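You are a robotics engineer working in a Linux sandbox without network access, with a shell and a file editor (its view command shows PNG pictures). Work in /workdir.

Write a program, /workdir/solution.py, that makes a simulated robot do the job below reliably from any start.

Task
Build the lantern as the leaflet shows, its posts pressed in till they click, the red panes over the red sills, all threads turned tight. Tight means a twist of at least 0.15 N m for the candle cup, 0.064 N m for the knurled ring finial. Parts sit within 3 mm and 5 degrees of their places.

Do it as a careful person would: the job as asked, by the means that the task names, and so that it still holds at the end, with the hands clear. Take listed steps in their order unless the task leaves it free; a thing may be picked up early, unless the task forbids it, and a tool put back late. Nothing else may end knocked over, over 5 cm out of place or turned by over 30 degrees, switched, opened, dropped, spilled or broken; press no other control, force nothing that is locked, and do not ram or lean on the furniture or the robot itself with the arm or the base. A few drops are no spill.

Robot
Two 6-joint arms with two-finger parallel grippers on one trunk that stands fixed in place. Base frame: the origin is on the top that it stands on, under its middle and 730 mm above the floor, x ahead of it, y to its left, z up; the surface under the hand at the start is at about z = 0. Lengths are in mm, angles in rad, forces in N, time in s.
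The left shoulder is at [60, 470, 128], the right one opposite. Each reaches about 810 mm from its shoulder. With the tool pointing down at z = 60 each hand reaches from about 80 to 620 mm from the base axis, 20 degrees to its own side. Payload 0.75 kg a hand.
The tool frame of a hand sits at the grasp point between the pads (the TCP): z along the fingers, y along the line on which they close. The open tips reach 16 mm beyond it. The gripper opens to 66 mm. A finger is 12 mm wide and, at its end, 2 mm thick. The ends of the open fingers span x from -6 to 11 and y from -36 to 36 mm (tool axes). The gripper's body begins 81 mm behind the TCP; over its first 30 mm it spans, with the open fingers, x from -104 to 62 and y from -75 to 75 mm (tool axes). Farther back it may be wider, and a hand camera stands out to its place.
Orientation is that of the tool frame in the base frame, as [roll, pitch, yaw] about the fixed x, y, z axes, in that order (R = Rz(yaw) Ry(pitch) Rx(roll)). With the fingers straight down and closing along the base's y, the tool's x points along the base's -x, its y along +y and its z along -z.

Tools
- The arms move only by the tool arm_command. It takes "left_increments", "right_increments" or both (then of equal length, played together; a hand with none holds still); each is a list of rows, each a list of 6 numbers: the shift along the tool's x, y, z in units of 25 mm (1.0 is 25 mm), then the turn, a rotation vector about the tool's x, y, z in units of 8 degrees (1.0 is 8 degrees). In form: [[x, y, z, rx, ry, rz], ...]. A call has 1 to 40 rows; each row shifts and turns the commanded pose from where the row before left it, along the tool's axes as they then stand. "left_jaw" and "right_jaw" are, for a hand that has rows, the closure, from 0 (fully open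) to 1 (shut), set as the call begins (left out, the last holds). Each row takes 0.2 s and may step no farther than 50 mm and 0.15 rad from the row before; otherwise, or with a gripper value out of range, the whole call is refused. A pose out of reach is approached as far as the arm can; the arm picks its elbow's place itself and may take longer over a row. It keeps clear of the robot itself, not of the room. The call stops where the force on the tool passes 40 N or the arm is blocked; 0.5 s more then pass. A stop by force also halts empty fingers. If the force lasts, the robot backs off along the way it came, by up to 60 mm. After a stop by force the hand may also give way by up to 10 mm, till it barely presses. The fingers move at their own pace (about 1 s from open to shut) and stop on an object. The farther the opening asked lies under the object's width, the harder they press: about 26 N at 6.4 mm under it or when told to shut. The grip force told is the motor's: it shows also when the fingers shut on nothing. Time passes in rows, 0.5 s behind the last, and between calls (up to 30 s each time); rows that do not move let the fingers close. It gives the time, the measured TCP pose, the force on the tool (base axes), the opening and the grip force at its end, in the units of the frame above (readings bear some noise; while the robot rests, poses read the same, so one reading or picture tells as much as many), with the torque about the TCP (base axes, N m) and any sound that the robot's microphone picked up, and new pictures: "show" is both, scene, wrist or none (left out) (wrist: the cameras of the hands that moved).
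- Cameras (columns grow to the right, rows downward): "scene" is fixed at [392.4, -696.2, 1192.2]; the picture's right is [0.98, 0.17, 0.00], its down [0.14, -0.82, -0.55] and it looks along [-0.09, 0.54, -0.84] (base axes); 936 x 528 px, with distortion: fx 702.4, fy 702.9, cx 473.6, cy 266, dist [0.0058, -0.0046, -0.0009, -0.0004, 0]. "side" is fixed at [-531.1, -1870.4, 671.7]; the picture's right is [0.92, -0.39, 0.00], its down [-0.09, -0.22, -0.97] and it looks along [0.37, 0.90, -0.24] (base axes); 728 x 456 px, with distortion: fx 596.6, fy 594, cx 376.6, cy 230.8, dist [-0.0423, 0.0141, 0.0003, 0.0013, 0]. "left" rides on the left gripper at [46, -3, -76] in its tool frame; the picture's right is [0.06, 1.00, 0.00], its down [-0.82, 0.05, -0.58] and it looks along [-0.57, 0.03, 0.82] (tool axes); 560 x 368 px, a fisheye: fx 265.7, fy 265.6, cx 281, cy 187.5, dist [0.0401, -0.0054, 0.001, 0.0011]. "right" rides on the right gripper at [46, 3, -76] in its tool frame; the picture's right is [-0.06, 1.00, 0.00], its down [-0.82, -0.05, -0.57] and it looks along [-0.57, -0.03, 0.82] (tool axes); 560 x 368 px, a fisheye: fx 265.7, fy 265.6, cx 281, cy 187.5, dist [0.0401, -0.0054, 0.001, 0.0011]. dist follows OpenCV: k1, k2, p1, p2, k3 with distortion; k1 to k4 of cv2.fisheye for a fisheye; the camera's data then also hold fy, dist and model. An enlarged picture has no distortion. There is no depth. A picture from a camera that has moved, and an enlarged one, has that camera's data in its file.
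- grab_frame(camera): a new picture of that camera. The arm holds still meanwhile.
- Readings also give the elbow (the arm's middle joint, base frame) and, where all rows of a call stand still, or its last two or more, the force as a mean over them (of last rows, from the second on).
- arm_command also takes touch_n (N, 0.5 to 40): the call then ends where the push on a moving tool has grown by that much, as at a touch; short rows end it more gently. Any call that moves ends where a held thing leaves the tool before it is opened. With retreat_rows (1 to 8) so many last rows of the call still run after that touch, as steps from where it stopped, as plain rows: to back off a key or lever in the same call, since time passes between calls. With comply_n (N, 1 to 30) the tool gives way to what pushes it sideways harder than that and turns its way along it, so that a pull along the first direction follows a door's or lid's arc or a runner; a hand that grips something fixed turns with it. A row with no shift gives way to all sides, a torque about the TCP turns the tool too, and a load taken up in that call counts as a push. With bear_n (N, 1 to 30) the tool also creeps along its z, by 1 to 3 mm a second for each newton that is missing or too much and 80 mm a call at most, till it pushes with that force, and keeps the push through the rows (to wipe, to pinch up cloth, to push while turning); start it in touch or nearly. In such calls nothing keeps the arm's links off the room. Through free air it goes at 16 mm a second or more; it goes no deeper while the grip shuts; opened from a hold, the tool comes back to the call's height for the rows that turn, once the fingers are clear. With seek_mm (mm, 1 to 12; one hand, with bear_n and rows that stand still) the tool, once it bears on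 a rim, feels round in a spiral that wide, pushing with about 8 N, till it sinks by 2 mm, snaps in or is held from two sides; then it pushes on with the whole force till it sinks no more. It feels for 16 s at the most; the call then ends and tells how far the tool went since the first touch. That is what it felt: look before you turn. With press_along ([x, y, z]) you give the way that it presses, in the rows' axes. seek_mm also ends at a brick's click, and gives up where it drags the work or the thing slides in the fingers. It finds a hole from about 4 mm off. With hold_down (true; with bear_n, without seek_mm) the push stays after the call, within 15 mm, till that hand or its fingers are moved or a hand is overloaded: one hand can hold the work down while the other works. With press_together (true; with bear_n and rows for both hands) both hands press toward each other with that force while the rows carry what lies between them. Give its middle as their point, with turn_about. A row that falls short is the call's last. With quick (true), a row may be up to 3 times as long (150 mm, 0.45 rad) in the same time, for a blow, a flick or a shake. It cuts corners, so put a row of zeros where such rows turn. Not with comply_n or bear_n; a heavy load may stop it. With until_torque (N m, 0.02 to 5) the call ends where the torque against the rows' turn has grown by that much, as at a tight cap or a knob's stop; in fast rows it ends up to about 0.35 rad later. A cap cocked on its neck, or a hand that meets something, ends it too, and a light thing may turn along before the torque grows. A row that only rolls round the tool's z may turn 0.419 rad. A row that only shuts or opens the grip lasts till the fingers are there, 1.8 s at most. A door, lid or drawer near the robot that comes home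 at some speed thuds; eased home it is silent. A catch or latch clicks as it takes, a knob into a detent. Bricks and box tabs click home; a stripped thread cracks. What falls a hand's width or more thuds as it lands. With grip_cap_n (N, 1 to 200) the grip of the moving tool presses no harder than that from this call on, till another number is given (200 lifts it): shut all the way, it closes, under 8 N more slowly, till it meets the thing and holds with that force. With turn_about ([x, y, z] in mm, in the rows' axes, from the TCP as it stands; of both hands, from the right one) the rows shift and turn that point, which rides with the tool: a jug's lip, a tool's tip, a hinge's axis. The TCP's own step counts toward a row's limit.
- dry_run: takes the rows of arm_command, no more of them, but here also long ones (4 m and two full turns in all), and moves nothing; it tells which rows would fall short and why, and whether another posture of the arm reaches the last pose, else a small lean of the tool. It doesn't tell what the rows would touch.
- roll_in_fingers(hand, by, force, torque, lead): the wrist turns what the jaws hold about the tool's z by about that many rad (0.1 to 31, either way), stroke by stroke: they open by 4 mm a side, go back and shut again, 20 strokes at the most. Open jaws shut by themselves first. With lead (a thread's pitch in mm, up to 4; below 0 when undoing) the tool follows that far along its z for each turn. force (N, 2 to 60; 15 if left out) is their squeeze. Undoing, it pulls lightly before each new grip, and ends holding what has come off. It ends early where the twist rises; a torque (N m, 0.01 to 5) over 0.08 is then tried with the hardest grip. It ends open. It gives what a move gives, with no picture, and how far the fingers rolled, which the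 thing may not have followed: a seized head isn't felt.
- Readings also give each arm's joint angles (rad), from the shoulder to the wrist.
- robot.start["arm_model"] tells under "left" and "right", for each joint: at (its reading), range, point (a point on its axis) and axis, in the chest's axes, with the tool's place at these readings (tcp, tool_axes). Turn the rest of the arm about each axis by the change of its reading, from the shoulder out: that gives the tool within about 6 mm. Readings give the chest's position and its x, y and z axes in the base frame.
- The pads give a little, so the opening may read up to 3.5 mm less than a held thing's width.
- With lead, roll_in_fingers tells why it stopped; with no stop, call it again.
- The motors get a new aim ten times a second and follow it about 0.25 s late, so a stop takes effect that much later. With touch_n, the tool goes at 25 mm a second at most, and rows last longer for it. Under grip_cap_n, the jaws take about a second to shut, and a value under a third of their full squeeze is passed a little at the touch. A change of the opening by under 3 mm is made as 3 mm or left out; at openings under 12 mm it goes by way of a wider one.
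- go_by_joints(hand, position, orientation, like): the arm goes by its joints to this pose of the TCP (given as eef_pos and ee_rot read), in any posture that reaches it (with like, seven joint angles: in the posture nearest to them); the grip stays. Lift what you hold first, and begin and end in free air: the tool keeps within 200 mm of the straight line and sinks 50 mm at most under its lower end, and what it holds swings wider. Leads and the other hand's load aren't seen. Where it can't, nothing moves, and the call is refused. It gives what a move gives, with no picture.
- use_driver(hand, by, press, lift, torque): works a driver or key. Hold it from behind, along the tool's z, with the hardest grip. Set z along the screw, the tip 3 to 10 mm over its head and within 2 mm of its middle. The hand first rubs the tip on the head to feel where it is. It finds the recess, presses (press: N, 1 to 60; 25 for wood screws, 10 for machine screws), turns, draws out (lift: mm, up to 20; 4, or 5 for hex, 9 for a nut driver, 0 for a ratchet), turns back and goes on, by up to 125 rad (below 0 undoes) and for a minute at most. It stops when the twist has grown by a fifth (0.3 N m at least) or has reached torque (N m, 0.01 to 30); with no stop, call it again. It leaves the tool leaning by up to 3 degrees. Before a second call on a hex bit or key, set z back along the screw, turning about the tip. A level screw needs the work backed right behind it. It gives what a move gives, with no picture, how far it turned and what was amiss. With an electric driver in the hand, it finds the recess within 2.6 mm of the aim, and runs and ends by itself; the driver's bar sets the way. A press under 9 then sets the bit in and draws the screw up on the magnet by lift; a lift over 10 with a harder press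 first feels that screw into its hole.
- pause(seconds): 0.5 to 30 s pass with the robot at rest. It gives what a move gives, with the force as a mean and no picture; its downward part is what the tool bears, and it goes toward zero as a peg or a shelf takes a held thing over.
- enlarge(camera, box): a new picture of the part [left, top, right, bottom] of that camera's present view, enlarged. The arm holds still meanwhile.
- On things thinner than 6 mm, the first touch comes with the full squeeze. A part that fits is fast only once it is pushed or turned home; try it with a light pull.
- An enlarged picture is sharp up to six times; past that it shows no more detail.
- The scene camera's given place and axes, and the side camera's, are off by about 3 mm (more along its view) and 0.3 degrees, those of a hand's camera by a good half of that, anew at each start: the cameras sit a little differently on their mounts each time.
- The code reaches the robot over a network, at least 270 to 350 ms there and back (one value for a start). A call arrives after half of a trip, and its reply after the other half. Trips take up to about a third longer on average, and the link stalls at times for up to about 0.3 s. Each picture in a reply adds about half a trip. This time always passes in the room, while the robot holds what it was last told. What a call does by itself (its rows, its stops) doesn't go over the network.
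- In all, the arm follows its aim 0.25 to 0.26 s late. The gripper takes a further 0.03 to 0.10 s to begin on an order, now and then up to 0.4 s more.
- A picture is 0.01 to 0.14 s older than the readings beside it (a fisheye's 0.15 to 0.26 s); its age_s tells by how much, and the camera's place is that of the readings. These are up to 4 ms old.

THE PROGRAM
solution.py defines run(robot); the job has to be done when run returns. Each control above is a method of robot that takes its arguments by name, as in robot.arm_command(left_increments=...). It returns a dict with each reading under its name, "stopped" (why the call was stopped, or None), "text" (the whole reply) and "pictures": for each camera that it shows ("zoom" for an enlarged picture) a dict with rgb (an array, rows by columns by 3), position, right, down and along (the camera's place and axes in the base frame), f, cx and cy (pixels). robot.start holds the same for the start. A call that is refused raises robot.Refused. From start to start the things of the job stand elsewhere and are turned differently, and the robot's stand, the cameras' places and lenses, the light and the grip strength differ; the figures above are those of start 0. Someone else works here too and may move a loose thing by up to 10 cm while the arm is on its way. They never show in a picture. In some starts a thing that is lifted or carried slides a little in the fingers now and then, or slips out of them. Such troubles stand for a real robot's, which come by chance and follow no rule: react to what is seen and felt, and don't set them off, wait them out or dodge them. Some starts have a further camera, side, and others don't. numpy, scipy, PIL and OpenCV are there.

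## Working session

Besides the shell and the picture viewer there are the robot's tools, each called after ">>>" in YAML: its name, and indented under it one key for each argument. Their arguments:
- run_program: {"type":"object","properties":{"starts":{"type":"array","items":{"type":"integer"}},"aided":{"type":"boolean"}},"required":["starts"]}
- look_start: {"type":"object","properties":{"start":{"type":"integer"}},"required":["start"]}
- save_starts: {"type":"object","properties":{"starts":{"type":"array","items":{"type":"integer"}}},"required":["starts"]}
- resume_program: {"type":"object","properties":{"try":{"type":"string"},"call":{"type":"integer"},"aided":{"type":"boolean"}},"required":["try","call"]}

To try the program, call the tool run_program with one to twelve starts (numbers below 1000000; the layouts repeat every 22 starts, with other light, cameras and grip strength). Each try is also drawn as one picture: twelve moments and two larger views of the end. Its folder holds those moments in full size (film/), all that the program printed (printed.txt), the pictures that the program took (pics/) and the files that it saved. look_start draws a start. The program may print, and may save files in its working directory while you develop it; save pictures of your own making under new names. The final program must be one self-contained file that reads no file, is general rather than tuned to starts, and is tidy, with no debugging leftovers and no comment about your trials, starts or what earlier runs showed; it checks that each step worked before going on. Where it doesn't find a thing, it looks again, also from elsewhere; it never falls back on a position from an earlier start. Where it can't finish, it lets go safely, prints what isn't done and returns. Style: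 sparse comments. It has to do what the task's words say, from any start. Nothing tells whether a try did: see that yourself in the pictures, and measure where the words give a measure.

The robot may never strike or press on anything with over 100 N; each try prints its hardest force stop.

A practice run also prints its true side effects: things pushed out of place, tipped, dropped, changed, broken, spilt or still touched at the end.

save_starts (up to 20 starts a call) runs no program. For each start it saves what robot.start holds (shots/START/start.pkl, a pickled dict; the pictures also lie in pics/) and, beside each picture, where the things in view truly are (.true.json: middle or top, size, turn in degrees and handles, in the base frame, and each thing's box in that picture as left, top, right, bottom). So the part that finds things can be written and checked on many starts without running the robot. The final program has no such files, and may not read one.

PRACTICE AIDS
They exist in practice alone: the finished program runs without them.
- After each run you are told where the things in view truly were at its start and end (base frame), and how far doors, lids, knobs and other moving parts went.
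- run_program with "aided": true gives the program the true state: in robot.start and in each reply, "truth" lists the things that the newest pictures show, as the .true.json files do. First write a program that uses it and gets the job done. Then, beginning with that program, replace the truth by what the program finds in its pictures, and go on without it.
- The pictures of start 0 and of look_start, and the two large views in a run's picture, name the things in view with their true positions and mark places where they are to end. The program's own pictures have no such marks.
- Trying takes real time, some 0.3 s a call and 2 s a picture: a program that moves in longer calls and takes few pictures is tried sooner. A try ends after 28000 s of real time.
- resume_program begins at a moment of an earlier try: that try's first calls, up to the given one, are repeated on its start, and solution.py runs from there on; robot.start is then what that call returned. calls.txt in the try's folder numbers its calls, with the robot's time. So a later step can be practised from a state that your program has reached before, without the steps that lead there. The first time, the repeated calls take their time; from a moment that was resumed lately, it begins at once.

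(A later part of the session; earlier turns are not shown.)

```bash
cd /workdir && cat src/i_hands.py
```

```text
# ---------------------------------------------------------------- taking and placing

STANDOFF, LIFT, HOVER, THIN = 45.0, 24.0, 14.0, 5.0
GAPES = 18, 13, 8
SLIP = np.array([2.5, 1, 2.5, 0.015, 0.045, 0.015])
PANE_HEAD = blocks_shape(500, ((-15, 15), (-30, 30), (65, 100)))


def spare(width, more=GAPES[0]):
    return min(width + more, JAW)


class Seat:
    """Where a part belongs on its carrier, in any of some poses.

    Coming down, the part meets it at height depth, is caught below height entry, and is let go at height drop or lower."""

    def __init__(self, carrier, local, depth=0.0, entry=0.0, width=20.0, within=1.0, drop=0.0, threaded=False):
        self.carrier, self.local, self.width, self.within = carrier, local, width, within
        self.depth, self.entry, self.drop, self.rise = depth, entry, drop, depth + HOVER - drop
        self.final, self.threaded, self.part, self.tight = carrier.placed, threaded, None, False

    @property
    def poses(self):
        return self.carrier.T @ self.local

    def mouth(self, more=0.0):
        """Points round the place where the part goes in."""
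        r = self.width + more
        return self.poses[0][:3, 3] + np.vstack([polygon(r, 6, self.depth + z) for z in (1 - 0.4 * more, 0.5 * r + 10)])

    def error(self, T):
        """How far pose T is from the nearest of the seat's; a round part may be turned any way."""
        errors = gap(self.poses, T)
        return errors[norm(errors[:, 3:]).argmin()] * [1, 1, 1, 1, 1, len(self.local) <= 6]

    def nearest(self, T):
        return moved(T, -self.error(T))

    def has_caught(self, T):
        error = self.error(T)
        return error[2] < self.entry and norm(error[:2]) < 4 and norm(error[3:]) < 8 * DEG


class Hands(Finder):
    def lantern(self):
        return [t for t in self.things if t.placed]

    def holder(self):
        return next((arm for arm in self.arms if arm.held), None)

    def stations(self, arm, tools, rise, slack=0.0):
        """Joint angles for coming in along the fingers, gripping and lifting, and how awkward they are."""
        Q = arm.solve(np.stack([tools @ shift(-EZ * d) for d in (STANDOFF, STANDOFF / 2, 0)]
                               + [shift(EZ * h) @ tools for h in (rise / 2, rise)], -3))
        smooth = np.abs(np.diff(Q, axis=-2)).max((-1, -2)) < 0.7
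        return Q, np.where(smooth, strain(Q, slack).max(-1), np.inf)

    def best_turn(self, arm, thing, tools, width, rise, least=0.5, slack=0.0):
        (Q, bounds), opening = self.stations(arm, tools, rise, slack), spare(width, GAPES[-1])

        def price(i):
            room = self.clearance(arm, Q[i, 2], opening, [thing], [], False)[0]
            if room > least:
                room = min(room, self.clearance(arm, Q[i], opening, [thing], [], False).min())
            return bounds[i] + 30 / (room - least + 2) if room > least else np.inf
        return cheapest(bounds, price)

    def gape(self, arm, Q, thing, width):
        """The opening that leaves the fingers most room, between a thing and what lies round it."""
        def room(opening):
            return min((opening - width) / 2, self.clearance(arm, Q, opening, [thing], [], False).min() + 4)
        return max((spare(width, more) for more in GAPES), key=lambda opening: room(opening) + 0.05 * opening)

    def plan(self, thing, seat, most=UNFIT):
        """The cost of the arm and grip that best serve a thing both where it lies and at a seat, and that choice."""
        kind, choices = thing.kind, []
        lowered = shift(EZ * seat.drop) @ seat.poses
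        for arm in self.arms:
            for G, width, cost in () if arm.held else kind.grips:
                cost = cost if seat.final else min(0.3 * cost, 2)
                if cost < UNFIT:
                    ends = (thing.T @ kind.turns @ G, width, thing.sunk + LIFT), (lowered @ G, width, seat.rise)
                    bound = cost + sum(self.stations(arm, e[0], e[2])[1].min() for e in ends)
                    choices.append([bound, cost, arm, G, width, ends])

        def price(i):
            _, cost, arm, G, width, ends = choices[i]
            there, turn = self.best_turn(arm, thing, *ends[0])
            choices[i][3] = None if turn is None else kind.turns[turn] @ G
            return np.inf if turn is None else cost + there + self.best_turn(arm, thing, *ends[1])[0]

        cost, best = cheapest([c[0] for c in choices], price, most)
        return cost, best is not None and choices[best][2:5]

    def refit(self, thing, view, sigma, shape=None):
        frame = shift(thing.centre)
        cov = covariance(sigma) + carry(thing.spin, thing.T, frame) * (not shape)
        return Fit(view, [(shape or thing.shape, thing.T)], frame, cov, models(self.standing([thing])))

    def approach(self, thing, arm, G, width):
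        """Brings the open fingers close before a thing, measuring it on the way; gives the grip as it then lies."""
        Q, giver = self.stations(arm, thing.T @ G, thing.sunk + LIFT)[0], self.holder()
        if not giver:
            self.make_way(arm, Q)
        self.travel(arm, Q[0], jaw=self.gape(arm, Q[:3], thing, width))
        thing.firm = False
        for back, sigma in ((STANDOFF, 4), (18, 1.5)):
            if back < STANDOFF:
                arm.slide(thing.T @ G @ shift(-EZ * back))
            fit = self.refit(thing, self.look(arm), sigma * np.array([1, 1, 0.7, 0.01, 0.01, 0.02]))
            if not fit.sound and (width > THIN or fit.score < 0.5):
                thing.lose()
                raise Trouble('the %s is not where it was' % thing.name)
            roll = rotvec(thing.T[:3, :3].T @ fit.T[:3, :3])[2] * thing.spin.any()
            thing.T, G = fit.T, pose(rz(-roll)) @ G
            if giver:
                giver.hold = inv(giver.tool()) @ fit.T
            if norm(gap(arm.tool(), thing.T @ G @ shift(-EZ * back))[:3]) > 4:
                arm.slide(thing.T @ G @ shift(-EZ * back))
        return G

    def take(self, thing, arm, G, width):
        G, giver, board = self.approach(thing, arm, G, width), self.holder(), self.things[0]
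        by_tips = thing.kind is PANES and abs(apply(G, PAD)[0]) > 2
        arm.slide(thing.T @ G, pace=6)
        arm.settle(thing.T @ G, within=(1.5, 1.5, (0.7 if by_tips else 1.5) * DEG), tries=3)
        if by_tips:
            arm.follow([arm.q], push=-EZ * 10)
        arm.grip(0)
        if abs(arm.opening - width + 1.5) > 4 or arm.opening < 0.3:
            thing.lose()
            raise Trouble('the fingers missed the %s' % thing.name)
        if thing.sunk or thing.kind is not PANES:
            thing.home = Seat(board, inv(board.T) @ thing.T @ thing.kind.turns, thing.sunk, thing.sunk - 3, 30)
        miss = gap(np.eye(4), inv(thing.T @ G @ shift(PAD)) @ arm.tool() @ shift(PAD)) * [1, 0, 1, 0, 1, 0]
        arm.held, arm.hold, arm.least_opening = thing, inv(G @ motion(shift(PAD), miss)), max(arm.opening - 5, 0.3)
        arm.first_hold = arm.hold
        if giver:
            giver.held = None
            giver.grip(spare(giver.opening))
            self.withdraw(giver)
        arm.slide(shift(EZ * (thing.sunk + LIFT)) @ arm.tool(), pace=8)
        self.inspect(arm)

    def slip(self, arm, share=1.0):
        """The covariance of a slip in the fingers, along the held thing's axes."""
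        return carry(share * SLIP, shift(PAD), arm.hold)

    def gauge(self, arm, view, noise):
        """Corrects the held thing's pose by a picture that may be off by noise; tells whether it was seen."""
        arm.hold_doubt = arm.hold_doubt + arm.held.spin
        others, T, doubt = models(self.standing([arm.held])), arm.held.T, arm.hold_doubt + noise
        fit = fit_widely(view, [(arm.held.shape, T)], T, doubt, doubt + self.slip(arm, 3), others, 0.75)
        if fit.sound:
            gain = np.eye(6) - noise @ fit.prior
            arm.hold = arm.hold @ motion(np.eye(4), gain @ fit.x)
            arm.hold_doubt = gain @ noise + gain @ fit.cov @ gain.T
        return fit.sound

    def inspect(self, arm, marks=None):
        """Measures the held thing afresh in the hand's own picture, unless that shows only its edge."""
        view, arm.hold_doubt = self.look(arm, marks=marks), self.slip(arm)
        if arm.opening > THIN:
            self.gauge(arm, view, covariance(np.repeat([0.3, 0.003], 3)))
        arm.hold_doubt += carry(2 * view.cov, np.eye(4), arm.tool() @ arm.hold) + covariance(np.repeat([1, 0.005], 3))

    def watch(self, arm, seat):
        """Measures the held thing from the other hand, which goes round to a side that settles what is in doubt."""
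        other, T, shun = self.other(arm), arm.tool() @ arm.hold, []
        arm.hold_doubt += covariance(np.repeat([0.25, 0.002], 3))
        doubt = T[:3, :3] @ arm.hold_doubt[:3, :3] @ T[:3, :3].T / (0.7 * seat.within) ** 2
        Q = self.stations(arm, shift(EZ * seat.drop) @ seat.nearest(T) @ inv(arm.hold), seat.rise)[0]
        company = [part for q in (arm.q, *Q[::2]) for part in arm.bulk(q)]
        for attempt in range(3):
            self.vantage(other, seat.mouth(), 190 + seat.width, 30 * DEG, company, shun, doubt)
            view = self.look(other, seat.mouth(35), seat.final and self.lantern())
            shun.append(view.T[:3, 3])
            sight, skew = pose(pointing(T[:3, 3] - shun[-1]), T[:3, 3]), 0.8 / seat.width
            if view.placed and self.gauge(arm, view, carry([0.25, 0.25, 4, skew, skew, 0.002], sight, T)):
                return arm.tool() @ arm.hold
        raise Trouble('the %s cannot be seen at its place' % arm.held.name)

    def bring(self, arm, seat):
        """Takes the held thing over its seat; gives the pose chosen for it."""
        tools = shift(EZ * seat.drop) @ seat.poses @ inv(arm.hold)
        turn = self.best_turn(arm, arm.held, tools, arm.opening, seat.rise, -2, 0.1)[1]
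        if turn is None:
            raise Trouble('the %s cannot be put in as it is held' % arm.held.name)
        Q = self.stations(arm, tools[turn], seat.rise)[0]
        self.make_way(arm, Q)
        self.travel(arm, Q[-1])
        return seat.poses[turn]

    def line_up(self, arm, seat, point):
        """Steers the held thing, by eye, to just over a point that is given from its seat."""
        self.inspect(arm, seat.final and self.lantern())
        for attempt in range(9):
            T, before, lax = self.watch(arm, seat), arm.q, max(attempt / 3, 1)
            if seat.threaded and seat.has_caught(T):
                return
            error, fall = seat.error(T) - np.r_[point, 0, 0, 0], arm.jacobian(arm.hold[:3, 3])[:, 1]
            aside = norm(error[:2] - fall[:2] / fall[2] * error[2])
            if aside > lax * seat.within or not 1 < error[2] < 9.5 or norm(error[3:]) > lax * 1.2 * DEG:
                if error[2] < 0.5:
                    arm.slide(shift(EZ * (5 - error[2])) @ arm.tool(), pace=6)
                goal = shift(point) @ seat.nearest(T) @ inv(arm.hold)
                if error[2] > 11 or aside > 8:
                    arm.slide(shift(EZ * 7) @ goal, pace=6)
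                arm.settle(goal, arm.hold[:3, 3], above=5.5, within=(0.6 * seat.within, 1.8, 0.7 * DEG))
            if arm.q is before and np.linalg.eigvalsh(arm.hold_doubt[:3, :3])[-1] < (lax * seat.within) ** 2:
                return
        raise Trouble('the %s cannot be lined up' % arm.held.name)

    def enters(self, arm, seat):
        """Dips the thing that has been lined up, and tells whether its seat has taken it."""
        funnel = seat.depth - seat.entry
        for excess, tolerance in ((2.5 + 0.35 * funnel, np.inf), (4, seat.within + 0.15 * funnel)):
            error = seat.error(arm.tool() @ arm.hold)
            if error[2] > seat.entry - 0.3 and norm(error[:2]) < tolerance:
                arm.dip(error[2] - seat.entry + excess)
        arm.hold_doubt += self.slip(arm, 0.3)
        T = self.watch(arm, seat)
        if seat.has_caught(T) and seat.entry > 40:
            arm.slide(shift(EZ * (seat.entry - 22)) @ seat.nearest(T) @ inv(arm.hold), pace=5, free=False)
            arm.hold_doubt += self.slip(arm, 0.3)
            T = shift(EZ * 12) @ self.watch(arm, seat)
        return seat.has_caught(T)

    def insert(self, arm, seat):
        """Starts the held thing into its seat; where it sticks, it is raised and tried a little to one side."""
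        error = seat.error(arm.tool() @ arm.hold)
        if norm(error[:2]) > 15 or norm(error[3:]) > 10 * DEG or error[2] > seat.depth + HOVER:
            self.bring(arm, seat)
        for attempt in range(6):
            self.line_up(arm, seat, polar(min(0.4 * attempt, 1.2), 2.4 * attempt, seat.depth))
            hovering = arm.tool()
            with suppress(Trouble):
                if self.enters(arm, seat):
                    return
            arm.slide(hovering, pace=6, free=False)
        raise Trouble('the %s does not go in' % arm.held.name)

    def lower(self, arm, seat):
        """Guides a thing that has entered its seat down, as far as the fingers have room."""
        T = arm.tool() @ arm.hold
        heights = np.linspace(seat.error(T)[2], 0.5, 30)
        tools = shift(EZ * heights[:, None]) @ seat.nearest(T) @ inv(arm.hold)
        room = self.clearance(arm, arm.solve(tools), spare(arm.opening), laden=False)
        last = np.cumprod((room > 2.5) | (heights >= min(seat.drop, heights[0])) | (not seat.drop)).sum() - 1
        if heights[0] - heights[last] > 1.5:
            arm.slide(tools[last], pace=5, free=False)

    def release(self, arm):
        thing = arm.held
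        thing.T, thing.sunk, arm.held = arm.tool() @ arm.hold, 0.0, None
        return thing

    def let_go(self, arm, seat):
        seat.part = self.release(arm)
        seat.part.sunk = seat.depth
        arm.grip(self.gape(arm, arm.q, seat.part, arm.opening))

    def withdraw(self, arm):
        ends = arm.tool() @ shift(np.outer(np.arange(5, STANDOFF + 1, 5), -EZ))
        arm.slide(ends[max(np.cumprod(within_limits(arm.solve(ends), 0.08)).sum() - 1, 0)])

    def set_down(self, arm, seat):
        if seat.depth:
            self.insert(arm, seat)
            self.lower(arm, seat)
        else:
            goal = self.bring(arm, seat)
            for height, pace in ((6, 6), (0, 3)):
                self.inspect(arm)
                arm.slide(shift(EZ * height) @ goal @ inv(arm.hold), pace)
            arm.settle(goal @ inv(arm.hold), within=(2, 1, 2 * DEG), tries=2)
        self.let_go(arm, seat)
        self.withdraw(arm)

    def plan_among(self, things, *job):
        """The plan for a time when these things will be standing."""
        present, self.things = self.things, things
        result = self.plan(*job)
        self.things = present
        return result

    def roomy_spots(self, thing, coming=()):
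        spots = grid(np.arange(120, 500, 30), np.arange(-420, 450, 30), [30])
        solids = [(shape, T) for shape, T in self.screens([thing]) + models(coming) if shape not in (ROOM, BOARD)]
        room = np.min([shape.distance(apply(inv(T), spots), 200) for shape, T in solids], 0)
        rim = polygon(norm(thing.kind.lies[0][:2] @ (thing.shape.high - thing.shape.middle)) + 15, 8)
        level = np.ptp([self.ground(spots + step) for step in rim], axis=0) == 0
        chosen = []
        for spot in spots[np.argsort(norm(spots - [200, 0, 0]) / 8 - np.minimum(room, 110) * level)]:
            if len(chosen) < 6 and all(norm(spot - other) > 55 for other in chosen):
                chosen.append(spot)
        return chosen

    def stop_at(self, thing, at, ways):
        board, poses = self.things[0], [self.lying_way(thing, R, at, self.ground(at)) @ thing.kind.turns for R in ways]
        return Seat(board, inv(board.T) @ np.vstack(poses))

    def lay_out(self, thing, seat, coming=()):
        """Lays a thing down in a roomy place, so that it can be taken in a grip that serves its seat."""
        T, best = thing.T, (UNFIT, None, None)
        for at in self.roomy_spots(thing, coming):
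            for R in thing.kind.lies:
                stop = self.stop_at(thing, at, [R])
                thing.T = stop.poses[0]
                later, choice = self.plan_among([*self.things, *coming], thing, seat, best[0])
                thing.T = T
                if choice:
                    first, choice = self.plan(thing, stop, best[0] - later)
                    best = (first + later, choice, stop) if choice else best
            if best[1]:
                self.take(thing, *best[1])
                return self.set_down(best[1][0], best[2])
        raise Trouble('no way to grip the %s' % thing.name)

    def hold_out(self, arm, air):
        """Holds a thing where the other hand gets at it best; gives all that this hand then has to mind."""
        kind = arm.held.kind
        usual = min(kind.grips, key=lambda grip: grip[2])[0]
        Q = arm.solve(air.poses @ inv(arm.hold))
        costs = strain(Q) + self.stations(self.other(arm), air.poses[:, None] @ kind.turns @ usual, LIFT)[1].min(1)
        best = cheapest(costs, lambda i: costs[i] if self.clearance(arm, Q[i], company=[]) > 25 else np.inf)[1]
        if best is None:
            raise Trouble('no room to hand the %s over' % arm.held.name)
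        arm.slide(shift(EZ * max(150 - arm.tool()[2, 3], 1)) @ arm.tool())
        self.make_way(arm, Q[[best]])
        self.travel(arm, Q[best])
        return self.standing() + [Thing('hand', *part) for part in arm.parts()]

    def hand_over(self, thing, seat):
        """Takes a fallen pane any way it can be taken, and passes it from hand to hand till the grip serves its seat."""
        yaw, tilt, roll, y = grid(around(12), (35 * DEG, 55 * DEG), around(4), (-200, -120, 0)).T
        poses = pose(rz(yaw) @ ry(tilt) @ rz(roll), np.outer(y, EY) + [310, 0, 235]) @ shift(-thing.shape.middle)
        air = Seat(self.things[0], inv(self.things[0].T) @ poses)
        choice = self.plan(thing, air)[1]
        for attempt in range(3):
            if not choice:
                break
            self.take(thing, *choice)
            present = self.hold_out(choice[0], air)
            choice = self.plan_among(present, thing, seat)[1]
            if choice:
                return self.take(thing, *choice)
            choice = self.plan_among(present + [Thing('room for a grip', PANE_HEAD, thing.T)], thing, air)[1]
        raise Trouble('no way to grip the %s' % thing.name)

    def put_aside(self, arm):
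        """Puts the held thing back where it came from, or else on any free spot."""
        thing = arm.held
        for stop in [thing.home] + [self.stop_at(thing, at, thing.kind.lies) for at in self.roomy_spots(thing)]:
            with suppress(Trouble):
                return self.set_down(arm, stop)
            self.free(arm)
            if not arm.held:
                return

    def free(self, arm):
        """After a mishap: finds out whether the hand still holds its part, and backs an empty one away."""
        if arm.held:
            with suppress(Trouble):
                arm.grip(0)
            arm.least_opening = max(arm.opening - 5, 0.3)
            if arm.opening < 0.3:
                self.release(arm).lose()
            elif arm.opening < THIN:
                arm.hold = arm.first_hold
        if not arm.held and (arm.opening < JAW - 1 or self.clearance(arm, arm.q)[0] < 12):
            with suppress(Trouble):
                arm.grip(spare(arm.opening))
                self.withdraw(arm)
```

```bash
cd /workdir && cat src/j_job.py
```

```text
# ---------------------------------------------------------------- threads

ADVANCE = 1 / (2 * np.pi)  # mm to the radian
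HOME = 1.6  # the height under which a part that turns no further is down on its seat


class Spanner:
    """Screws a round part down with the fingers, stroke by stroke; they take it at a height where it has a width."""

    def __init__(self, job, seat, height, width, squeeze):
        self.job, self.seat, self.thing, self.height, self.width, self.squeeze = job, seat, seat.part, height, width, squeeze
        self.take_stance(4.8)

    def take_stance(self, span):
        """Brings the hand that can make the longest and most upright stroke, up to span, to the part."""
        job, options = self.job, []
        for arm in job.arms:
            yaws = heading(self.thing.centre - arm.chain.shoulder) + np.linspace(span / 2, -span / 2, 49)
            for lean in np.arange(0, 61, 10) * DEG:
                Q, before = (arm.solve(self.tools(yaws, lean) @ shift(-EZ * back)) for back in (0, 25))
                fine = (strain(Q) < max(span, 1)) & within_limits(before)
                fine &= job.clearance(arm, Q, spare(self.width), [self.thing], []) > 1.5
                runs = np.split(np.arange(len(yaws)), np.flatnonzero(np.diff(fine)) + 1)
                options += [(arm, lean, yaws[r]) for r in runs if fine[r[0]] and np.ptp(yaws[r]) > 0.4]
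        if not options:
            raise Trouble('no room to turn the %s' % self.thing.name)
        self.arm, self.lean, yaws = max(options, key=lambda o: np.ptp(o[2]) - 1.5 * o[1])
        self.yaws, self.yaw = np.linspace(yaws[0], yaws[-1], 10 if self.lean else 6), yaws[0]
        job.make_way(self.arm, self.arm.solve(self.tools(self.yaws, self.lean)))
        job.travel(self.arm, self.arm.solve(self.tools(self.yaw, self.lean) @ shift(-EZ * 25)), jaw=spare(self.width))
        self.measure(2)
        self.arm.slide(self.tools(self.yaw, self.lean), pace=8)

    def tools(self, yaws, lean):
        return pose(down(yaws, lean), apply(self.thing.T, EZ * self.height)) @ shift(-PAD * [0.6, 1, 1])

    def measure(self, sigma=1.0):
        """How high the part stands over its seat."""
        self.view = self.job.look(self.arm, marks=self.job.lantern())
        self.thing.T = shift(EZ * self.seat.error(self.thing.T)[2]) @ self.seat.nearest(self.thing.T)
        fit = self.job.refit(self.thing, self.view, [0.7 * sigma, 0.7 * sigma, sigma, 0.01, 0.01, 0.01], self.thing.figure)
        if not (self.view.placed and fit.sound):
            raise Trouble('the %s is not where it was' % self.thing.name)
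        self.thing.T = fit.T
        return self.seat.error(fit.T)[2]

    def free_turn(self, height):
        return max((height - self.FREE_RUN) / ADVANCE, self.STEP)

    def swing(self, yaw, sink=0.0):
        yaw = max(yaw, self.yaws[-1])
        yaws = np.linspace(self.yaw, yaw, int(abs(yaw - self.yaw) / 0.08) + 2)[1:]
        path, self.yaw = self.arm.solve(shift(-EZ * sink) @ self.tools(yaws, self.lean)), yaw
        self.arm.follow(path, 38 - 10 * self.lean * bool(sink), free=not sink)

    def seize(self):
        self.arm.settle(self.tools(self.yaw, self.lean), within=(1, 1.5, 1.5 * DEG), tries=3)
        self.arm.grip(0, self.squeeze)
        if abs(self.arm.opening - self.width + 1) > 3.5:
            raise Trouble('the fingers missed the %s' % self.thing.name)

    def tighten(self):
        """Turns till the part is down on its seat and a stroke finds it fast, or till the fingers only slip on it."""
        lowest, expected, in_vain, fast = np.inf, np.inf, 0.0, False
        while in_vain < 16 and not fast:
            self.swing(self.yaws[0])
            height = self.measure()
            if height < lowest - 0.4:
                lowest, in_vain = height, 0.0
            stopped = self.stroke(min(height, expected))
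            turned = self.yaws[0] - self.yaw
            expected, in_vain = height - ADVANCE * turned, in_vain + max(turned, 1)
            fast = stopped and expected < HOME
        self.job.withdraw(self.arm)
        return fast or lowest < HOME


class CupSpanner(Spanner):
    """Goes by the twist that the arm feels, in short steps once the cup is nearly down."""

    TWIST, STEP, FREE_RUN = 0.24, 0.14, 0.8

    def __init__(self, job, seat):
        super().__init__(job, seat, 22, 44.4, 20)
        friction = [self.twist(yaw) for yaw in self.yaws[1:]]
        self.idle = partial(np.interp, xp=self.yaws[:0:-1], fp=gaussian_filter1d(friction[::-1], 0.8 if self.lean else 3))

    def twist(self, *swing):
        """The twist about the cup's axis, at the end of a swing or else at rest."""
        if swing:
            self.swing(*swing)
        reply = self.arm.reply if swing else self.job.robot.pause(seconds=0.5)
        lever = (self.arm.tool()[:3, 3] - self.thing.centre) / 1000
        return (reply[self.arm.name + '_torque'] + np.cross(lever, reply[self.arm.name + '_contact_force']))[2]

    def feel(self):
        return np.mean([self.twist() for _ in range(3)])

    def stroke(self, height):
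        self.seize()
        step, held = self.free_turn(height), -np.inf
        while self.yaw > self.yaws[-1] and self.arm.opening > self.width - 4 and held < self.idle(self.yaw) + self.TWIST:
            felt, step = self.twist(self.yaw - step, 2.5), self.STEP
            held = self.feel() if felt > self.idle(self.yaw) + 0.8 * self.TWIST else -np.inf
        self.arm.grip(spare(self.width))
        return held > self.idle(self.yaw) + self.TWIST and held > self.feel() + 0.8 * self.TWIST


class FinialSpanner(Spanner):
    """Squeezes so that the fingers slip at over twice the twist asked for, and watches whether the loop turns along.

    The dome only rests in its ring, so the last strokes are short ones that cannot raise the hand."""

    STEP, FREE_RUN = 0.45, 1.3

    def __init__(self, job, seat):
        super().__init__(job, seat, 10, 24.2, 17)
        self.headings, self.closing = [], False

    def loop_heading(self):
        turns = self.thing.T @ pose(rz(around(6) / 2))
        fits = [Fit(self.view, [(FINIAL, T)], T, (0.3, 0.3, 0.3, 0.005, 0.005, 0.25), effort=0) for T in turns]
        return heading(max(fits, key=lambda fit: fit.score).T[:3, 0])

    def wrench(self):
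        start, end = self.arm.solve(self.tools(self.yaws[[0, -1]], self.lean))
        change, self.yaw = end - start, self.yaws[-1]
        change[1:3] = 0.004, 0
        self.arm.follow([self.arm.q + change], 30, free=False)

    def stroke(self, height):
        if self.closing:
            self.headings.append(self.loop_heading())
            followed = np.abs(wrap(np.diff(self.headings[-3:]), np.pi))
            if len(followed) == 2 and followed.max() < self.STEP / 2 and height < HOME:
                return True
        elif self.free_turn(height) < 2 * self.STEP:
            self.job.withdraw(self.arm)
            self.take_stance(self.STEP)
            self.closing = True
        self.seize()
        if self.closing:
            self.wrench()
        else:
            self.swing(self.yaw - self.free_turn(height), 3.5)
        self.arm.grip(spare(self.width))
        return False


# ---------------------------------------------------------------- the job

LANTERN = blocks_shape(500, np.vstack([polygon(r, 6, z) for r, z in ((89, 0), (80, 140), (50, 165), (15, 195))]))


def upright(turns, at, yaw=0.0):
    return pose(rz(yaw + around(turns)), at)


class Job(Hands):
    def __init__(self, robot):
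        super().__init__(robot)
        self.loose = [Thing(name, kind.shape, None, kind) for name, kind in (
            ('dome', DOMES), ('crown ring', RINGS), ('candle', CANDLES), ('candle cup', CUPS), ('finial', FINIALS))]
        self.cup, self.finial = self.loose[-2:]
        self.base, self.sockets, self.first_red = None, None, None

    def survey(self):
        """Finds the board, in the scene's picture or else in a hand's, and then the loose parts."""
        scene = View(self.robot.grab_frame(camera='scene')['pictures']['scene'])
        scene.blockers = [(s, inv(scene.T) @ T, 8) for arm in self.arms for s, T in arm.parts()]
        for source in (None, *self.arms):
            for arm in self.arms:
                arm.forget()
            T = find_kit(self.picture(source) if source else scene)
            self.things = kit_at(pose(rz(heading(T[:3, 0])), [T[0, 3], T[1, 3], BOARD_TOP])) + self.loose
            if all([self.look(arm).placed for arm in self.arms]):
                self.base = self.things[1]
                self.base.placed = True
                return self.search(self.loose)
        raise Trouble('the kit is nowhere to be seen')

    def redness(self, patches, normal, rise):
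        """How red each patch, (thing, points on it), is; seen from where its face shows."""
        points = [apply(thing.T, P) for thing, P in patches]
        readings, arm, shun = [[] for _ in patches], self.free_arm(np.mean(points, (0, 1))), []
        for attempt in range(4):
            self.vantage(arm, np.vstack(points), 280, rise, shun=shun)
            view = self.look(arm)
            shun.append(view.T[:3, 3])
            for (thing, _), P, found in zip(patches, points, readings):
                facing = np.abs(unit(P - view.T[:3, 3]) @ thing.T[:3, :3] @ normal) > 0.25
                u, v = np.rint(view.project(P[self.in_sight(view, P, [thing]) & facing])).astype(int).T
                found += list(np.log((view.rgb[v, u, 0] + 10.0) / (view.rgb[v, u, 1] + 10.0)))
            values = np.array([np.median(found) if len(found) > 5 else np.nan for found in readings])
            if np.diff(np.sort(values))[2] > 0.15 and np.isfinite(values).all():
                break
        return np.nan_to_num(values, nan=np.nanmean(values))

    def sort_panes(self):
        panes = [t for t in self.things if t.kind is PANES]
        red = self.redness([(t, grid([-2], range(-20, 21, 8), range(40, 95, 8))) for t in panes], EX, 45 * DEG)
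        for pane, rank in zip(panes, np.argsort(np.argsort(red))):
            pane.name = 'red pane' if rank > 2 else 'brass pane'

    def sort_sills(self):
        top = grid(SILL_CIRCLE + np.array([-2, 0, 2]), range(-15, 16, 5), [SILL_TOP])
        red = self.redness([(self.base, top @ rz(a + 30 * DEG).T) for a in around(6)], EZ, 55 * DEG)
        self.first_red = int(red[1::2].sum() > red[::2].sum())

    def track(self, arm):
        """Finds the base anew, since it stands loose on the board; what is built on it goes along."""
        built, shun = self.lantern(), []
        for spread in (4, 8, 40, 40):
            if shun:
                self.vantage(arm, self.base.corners, 300, 55 * DEG, shun=shun[1:])
            view = self.look(arm, marks=[t for t in self.standing(built) if t.firm])
            shun.append(view.T[:3, 3])
            cov = covariance((spread, spread, 0.5, 0.003, 0.003, spread / 130))
            fit = Fit(view, models(built), self.base.T, cov + carry(2 * view.cov, np.eye(4), self.base.T),
                      models(self.standing(built)))
            if fit.sound and fit.count > 80:
                x = cov @ fit.prior @ fit.x * [1, 1, 0, 0, 0, 1]
                level = motion(self.base.T, x * (norm(x * [1, 1, 1, 1, 1, 100]) > 2.5))
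                for thing in built:
                    thing.T = level @ thing.T
                return
        raise Trouble('the base is nowhere to be seen')

    def face_wick(self, candle):
        """Makes sure which end of the candle has the wick."""
        arm = self.free_arm(candle.centre)
        self.vantage(arm, candle.corners, 200, 60 * DEG)
        self.look(arm)
        view, ends = self.picture(arm, candle.centre + 1.5 * (candle.corners - candle.centre)), []
        for T in (candle.T, candle.T @ pose(rx(np.pi), 2 * CANDLE.middle)):
            T = Fit(view, [(CANDLE, T)], shift(candle.centre), (3, 3, 3, 0.06, 0.06, 0.06)).T
            wick = Fit(view, [(WICK, T)], shift(apply(T, EZ * 48)), np.repeat([0.6, 0.05], 3), search=False, effort=0)
            ends.append((wick.score if wick.count > 2 else 0.45, T))
        candle.T = max(ends, key=lambda end: end[0])[1]

    # ------------------------------------------------------------ one part

    def sight_in(self, thing, seat, arm=None, shun=()):
        """Looks whether a thing stands in or near a seat, and notes its pose if so; an arm that is named stays put."""
        T = seat.poses[0] if thing.T is None else seat.nearest(thing.T)
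        corners, middle = apply(T, thing.shape.corners), apply(T, thing.shape.middle)
        if not arm:
            arm = self.free_arm(middle)
            self.vantage(arm, corners, 260, 45 * DEG, shun=shun)
        view = self.look(arm, np.vstack([corners, seat.mouth(30)]), seat.final and self.lantern())
        others = models(self.standing([thing]))
        fit = Fit(view, [(thing.figure, T)], shift(middle), (1.5, 1.5, 5, 0.025, 0.025, 0.03), others)
        if view.placed and fit.sound:
            sight = unit(middle - view.T[:3, 3])  # a picture tells little about the place along it
            thing.T = shift(-sight * np.clip(sight[:2] @ fit.x[:2] / (sight[:2] @ sight[:2] + 0.1), -4, 4)) @ fit.T
            thing.sunk = max(seat.depth - seat.error(thing.T)[2], 0)
        return view.placed and fit.sound

    def recover_part(self, part, seat):
        """Finds a lost part: it may have fallen into its seat, or back into its rack, or lie on the table."""
        for place in (seat, part.home):
            if part.last is not None and place and norm((place.poses[0][:3, 3] - part.last)[:2]) < 30:
                if self.sight_in(part, place):
                    seat.part = part if seat.has_caught(part.T) else None
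                    return
        self.search([part], part.last)

    def fetch(self, parts, seat):
        """Gets the handiest of some like parts into a hand."""
        if parts[0].kind is CANDLES and (parts[0].T[2, 2] < 0.9 or parts[0].last is not None):
            self.face_wick(parts[0])
        for attempt in range(2):
            best = UNFIT, None, None
            for part in parts:
                cost, choice = self.plan(part, seat, best[0])
                best = (cost, choice, part) if choice else best
            if best[1]:
                return self.take(best[2], *best[1])
            if parts[0].kind is PANES:
                return self.hand_over(parts[0], seat)
            self.lay_out(parts[0], seat)
        raise Trouble('no way to grip the %s' % parts[0].name)

    def verify(self, arm, seat):
        """Checks that the part sits in its seat, first from where this hand's camera is."""
        part, middle, shun = seat.part, shift(seat.part.shape.middle), []
        for watcher in (arm, None, None):
            seen = self.sight_in(part, seat, watcher, shun)
            error = gap(seat.nearest(part.T) @ middle, part.T @ middle)
            if seen and norm(error[:3]) < 2.3 and norm(error[3:]) < 3.5 * DEG:
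                part.T, part.placed, part.firm = seat.nearest(part.T), True, True
                return
            shun.append((watcher or self.free_arm(part.centre)).lens.T[:3, 3])
        if not seat.threaded and part.kind is not POSTS:
            seat.part = None
        raise Trouble('the %s does not sit in its place' % part.name)

    def put_in(self, parts, seat):
        """Gets one of some like parts into a seat; gives the hand that has just let go of it, if any."""
        for part in parts:
            if part.T is None and not seat.part:
                self.recover_part(part, seat)
        if seat.part:
            if self.sight_in(seat.part, seat) and seat.has_caught(seat.part.T):
                return None
            seat.part.lose()
            seat.part = None
            raise Trouble('the %s has left its place' % parts[0].name)
        if all(part.T is None for part in parts):
            raise Trouble('the %s is nowhere to be seen' % parts[0].name)
        if not self.holder():
            self.fetch([part for part in parts if part.T is not None], seat)
        arm = self.holder()
        self.insert(arm, seat)
        if seat.threaded:
            arm.dip(2)
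        else:
            self.lower(arm, seat)
        self.let_go(arm, seat)
        return arm

    def mount(self, name, seat, finish):
        watcher = finish(self.put_in([t for t in self.things if t.name == name and not t.placed], seat), seat)
        with suppress(Trouble):
            self.track(watcher)
        self.verify(watcher, seat)
        self.heard.clear()

    # Each finish takes the hand that has just let go, if any, and gives the arm best placed to check the result.

    def leave(self, arm, seat):
        if not arm:
            return self.free_arm(seat.part.centre)
        self.withdraw(arm)
        return self.other(arm)

    def press_home(self, arm, seat):
        """Takes a post by its pin, so that the fingertips bear on its shoulder, and presses till it clicks."""
        post, height = seat.part, POST_SHOULDER + 8.0
        post.T = seat.nearest(post.T)
        if not arm:
            choice = self.plan(post, seat)[1]
            if not choice:
                raise Trouble('no room to press the post')
            arm = choice[0]
            self.approach(post, *choice)
        tool = arm.tool()
        R = down(heading(tool[:3, 1]) - np.pi / 2, min(np.arccos(-tool[2, 2]), 30 * DEG))
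        for attempt in range(6):
            if 'snap' in self.heard:
                break
            tool = pose(R, apply(seat.nearest(post.T), EZ * height)) @ shift(-PAD)
            if attempt:
                self.look(arm, marks=self.lantern())
            arm.slide(tool, pace=8)
            arm.settle(tool, within=(1, 1, 1.5 * DEG))
            arm.grip(0)
            if 2.5 < arm.opening < 8:
                self.bear_down(arm)
            else:
                height += 2 if arm.opening > 8 else -2
            arm.grip(32)
        self.withdraw(arm)
        if 'snap' not in self.heard:
            raise Trouble('the post has not clicked')
        return self.other(arm)

    def bear_down(self, arm):
        start = arm.tool()[:3, 3]
        with suppress(Trouble):
            for force in range(6, 35, 4):
                if 'snap' in self.heard or norm(arm.tool()[:3, 3] - start) > 8 or arm.opening < 2:
                    break
                arm.follow([arm.q], push=-EZ * force)
        arm.follow([arm.q], free=False)

    def screw_down(self, arm, seat):
        watcher = self.leave(arm, seat)
        if seat.tight:
            return watcher
        spanner = (CupSpanner if seat.part is self.cup else FinialSpanner)(self, seat)
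        seat.tight = spanner.tighten()
        if not seat.tight:
            seat.part = None
            raise Trouble('the %s does not screw down' % spanner.thing.name)
        return spanner.arm

    # ------------------------------------------------------------ all parts

    def cup_seat(self):
        return Seat(self.base, upright(24, EZ * CUP_FOOT), STUD_TOP - CUP_FOOT, 5.5, 24, 0.7, threaded=True)

    def finial_seat(self):
        return Seat(self.base, upright(24, EZ * (DOME_SEAT + DOME_NECK)), DOME_STUD - DOME_NECK, 7.2, 14, 0.7, threaded=True)

    def post_seats(self):
        seats = [Seat(self.base, upright(6, at), SOCKET_TOP - POST_FOOT, 8.5, 12, 1.4) for at in polygon(POST_CIRCLE, 6, POST_FOOT)]
        return sorted(seats, key=lambda seat: -norm(seat.poses[0][:3, 3] - self.arms[0].chain.shoulder))

    def ready_finial(self):
        """Moves the finial away while there is room, if the lantern would later be in the way of the hand."""
        seat, coming = self.finial_seat(), [Thing('lantern', LANTERN, self.base.T)]
        if self.at_hand(self.finial) and not self.plan_among(self.things + coming, self.finial, seat, 14)[1]:
            self.lay_out(self.finial, seat, coming)

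    def ready_cup(self):
        """Stands aside the posts that keep the hand from the cup."""
        seat = self.cup_seat()
        if self.at_hand(self.cup):
            posts = sorted((t for t in self.standing() if t.kind is POSTS), key=lambda t: norm(t.centre - self.cup.centre))[:3]
            for post in posts:
                if not self.plan(self.cup, seat)[1] and self.plan_among(self.standing(posts), self.cup, seat)[1]:
                    self.lay_out(post, self.sockets[0], [Thing('hand', LANTERN, shift(self.cup.centre))])

    def at_hand(self, thing):
        """Empties the hands, and tells whether it is known where a thing lies."""
        if self.holder():
            self.put_aside(self.holder())
        self.search([thing], thing.last)
        return thing.T is not None

    def steps(self):
        """The leaflet's steps: the part, its seat, and what is left to do once it is in."""
        base = self.base
        yield 'candle cup', self.cup_seat(), self.screw_down
        yield 'candle', Seat(base, upright(24, EZ * (CUP_FOOT + 14)), 16, 12, 24), self.leave
        for seat in self.sockets:
            yield 'post', seat, self.press_home
        self.persist(self.sort_sills)
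        for k in sorted(range(6), key=lambda k: -abs(base.T[:3, :3] @ polar(1, (k * 60 + 30) * DEG) @ [1, 1.7, 0])):
            a = (k * 60 + 30) * DEG
            seat = Seat(base, upright(2, polar(SILL_CIRCLE, a, SILL_TOP), a), POST_FOOT + POST_LENGTH - SILL_TOP, 99.5, 34, 0.8, 28)
            yield 'red pane' if k % 2 == self.first_red else 'brass pane', seat, self.leave
        yield 'crown ring', Seat(base, upright(6, EZ * RING_SEAT), 9, 5, 70), self.leave
        yield 'dome', Seat(base, upright(6, EZ * DOME_SEAT), DOME_PLATE, 3.5, 70), self.leave
        yield 'finial', self.finial_seat(), self.screw_down

    def persist(self, task, *details, tries=7):
        """Tries a task again after each mishap; a grip that keeps failing is given up."""
        failures = 0
        for attempt in range(tries):
            try:
                if attempt:
                    self.track(self.free_arm(self.base.centre))
                    arm = self.holder()
                    failures = failures + 1 if arm else 0
                    if arm and failures > (1 if arm.opening > THIN else 2):
                        failures = 0
                        self.put_aside(arm)
                return task(*details)
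            except (Trouble, self.robot.Refused) as mishap:
                trouble = Trouble(mishap)
                for arm in self.arms:
                    self.free(arm)
        raise trouble

    def prepare(self):
        self.survey()
        self.persist(self.sort_panes)
        self.persist(self.track, self.arms[1])
        self.sockets = self.post_seats()
        for ready in (self.ready_finial, self.ready_cup):
            with suppress(Trouble):
                self.persist(ready, tries=3)

    def build(self):
        self.prepare()
        for step in self.steps():
            self.persist(self.mount, *step)

    def stand_back(self):
        for arm in self.arms:
            with suppress(Trouble):
                if arm.held:
                    self.put_aside(arm)
                self.park(arm)


def run(robot):
    job = Job(robot)
    try:
        job.build()
        print('The lantern is built.')
    except Trouble as trouble:
        left = [thing.name for thing in job.things or job.loose if thing.kind and not thing.placed]
        print('Not finished: %s. Not in place: %s.' % (trouble, ', '.join(left)))
    finally:
        job.stand_back()
```

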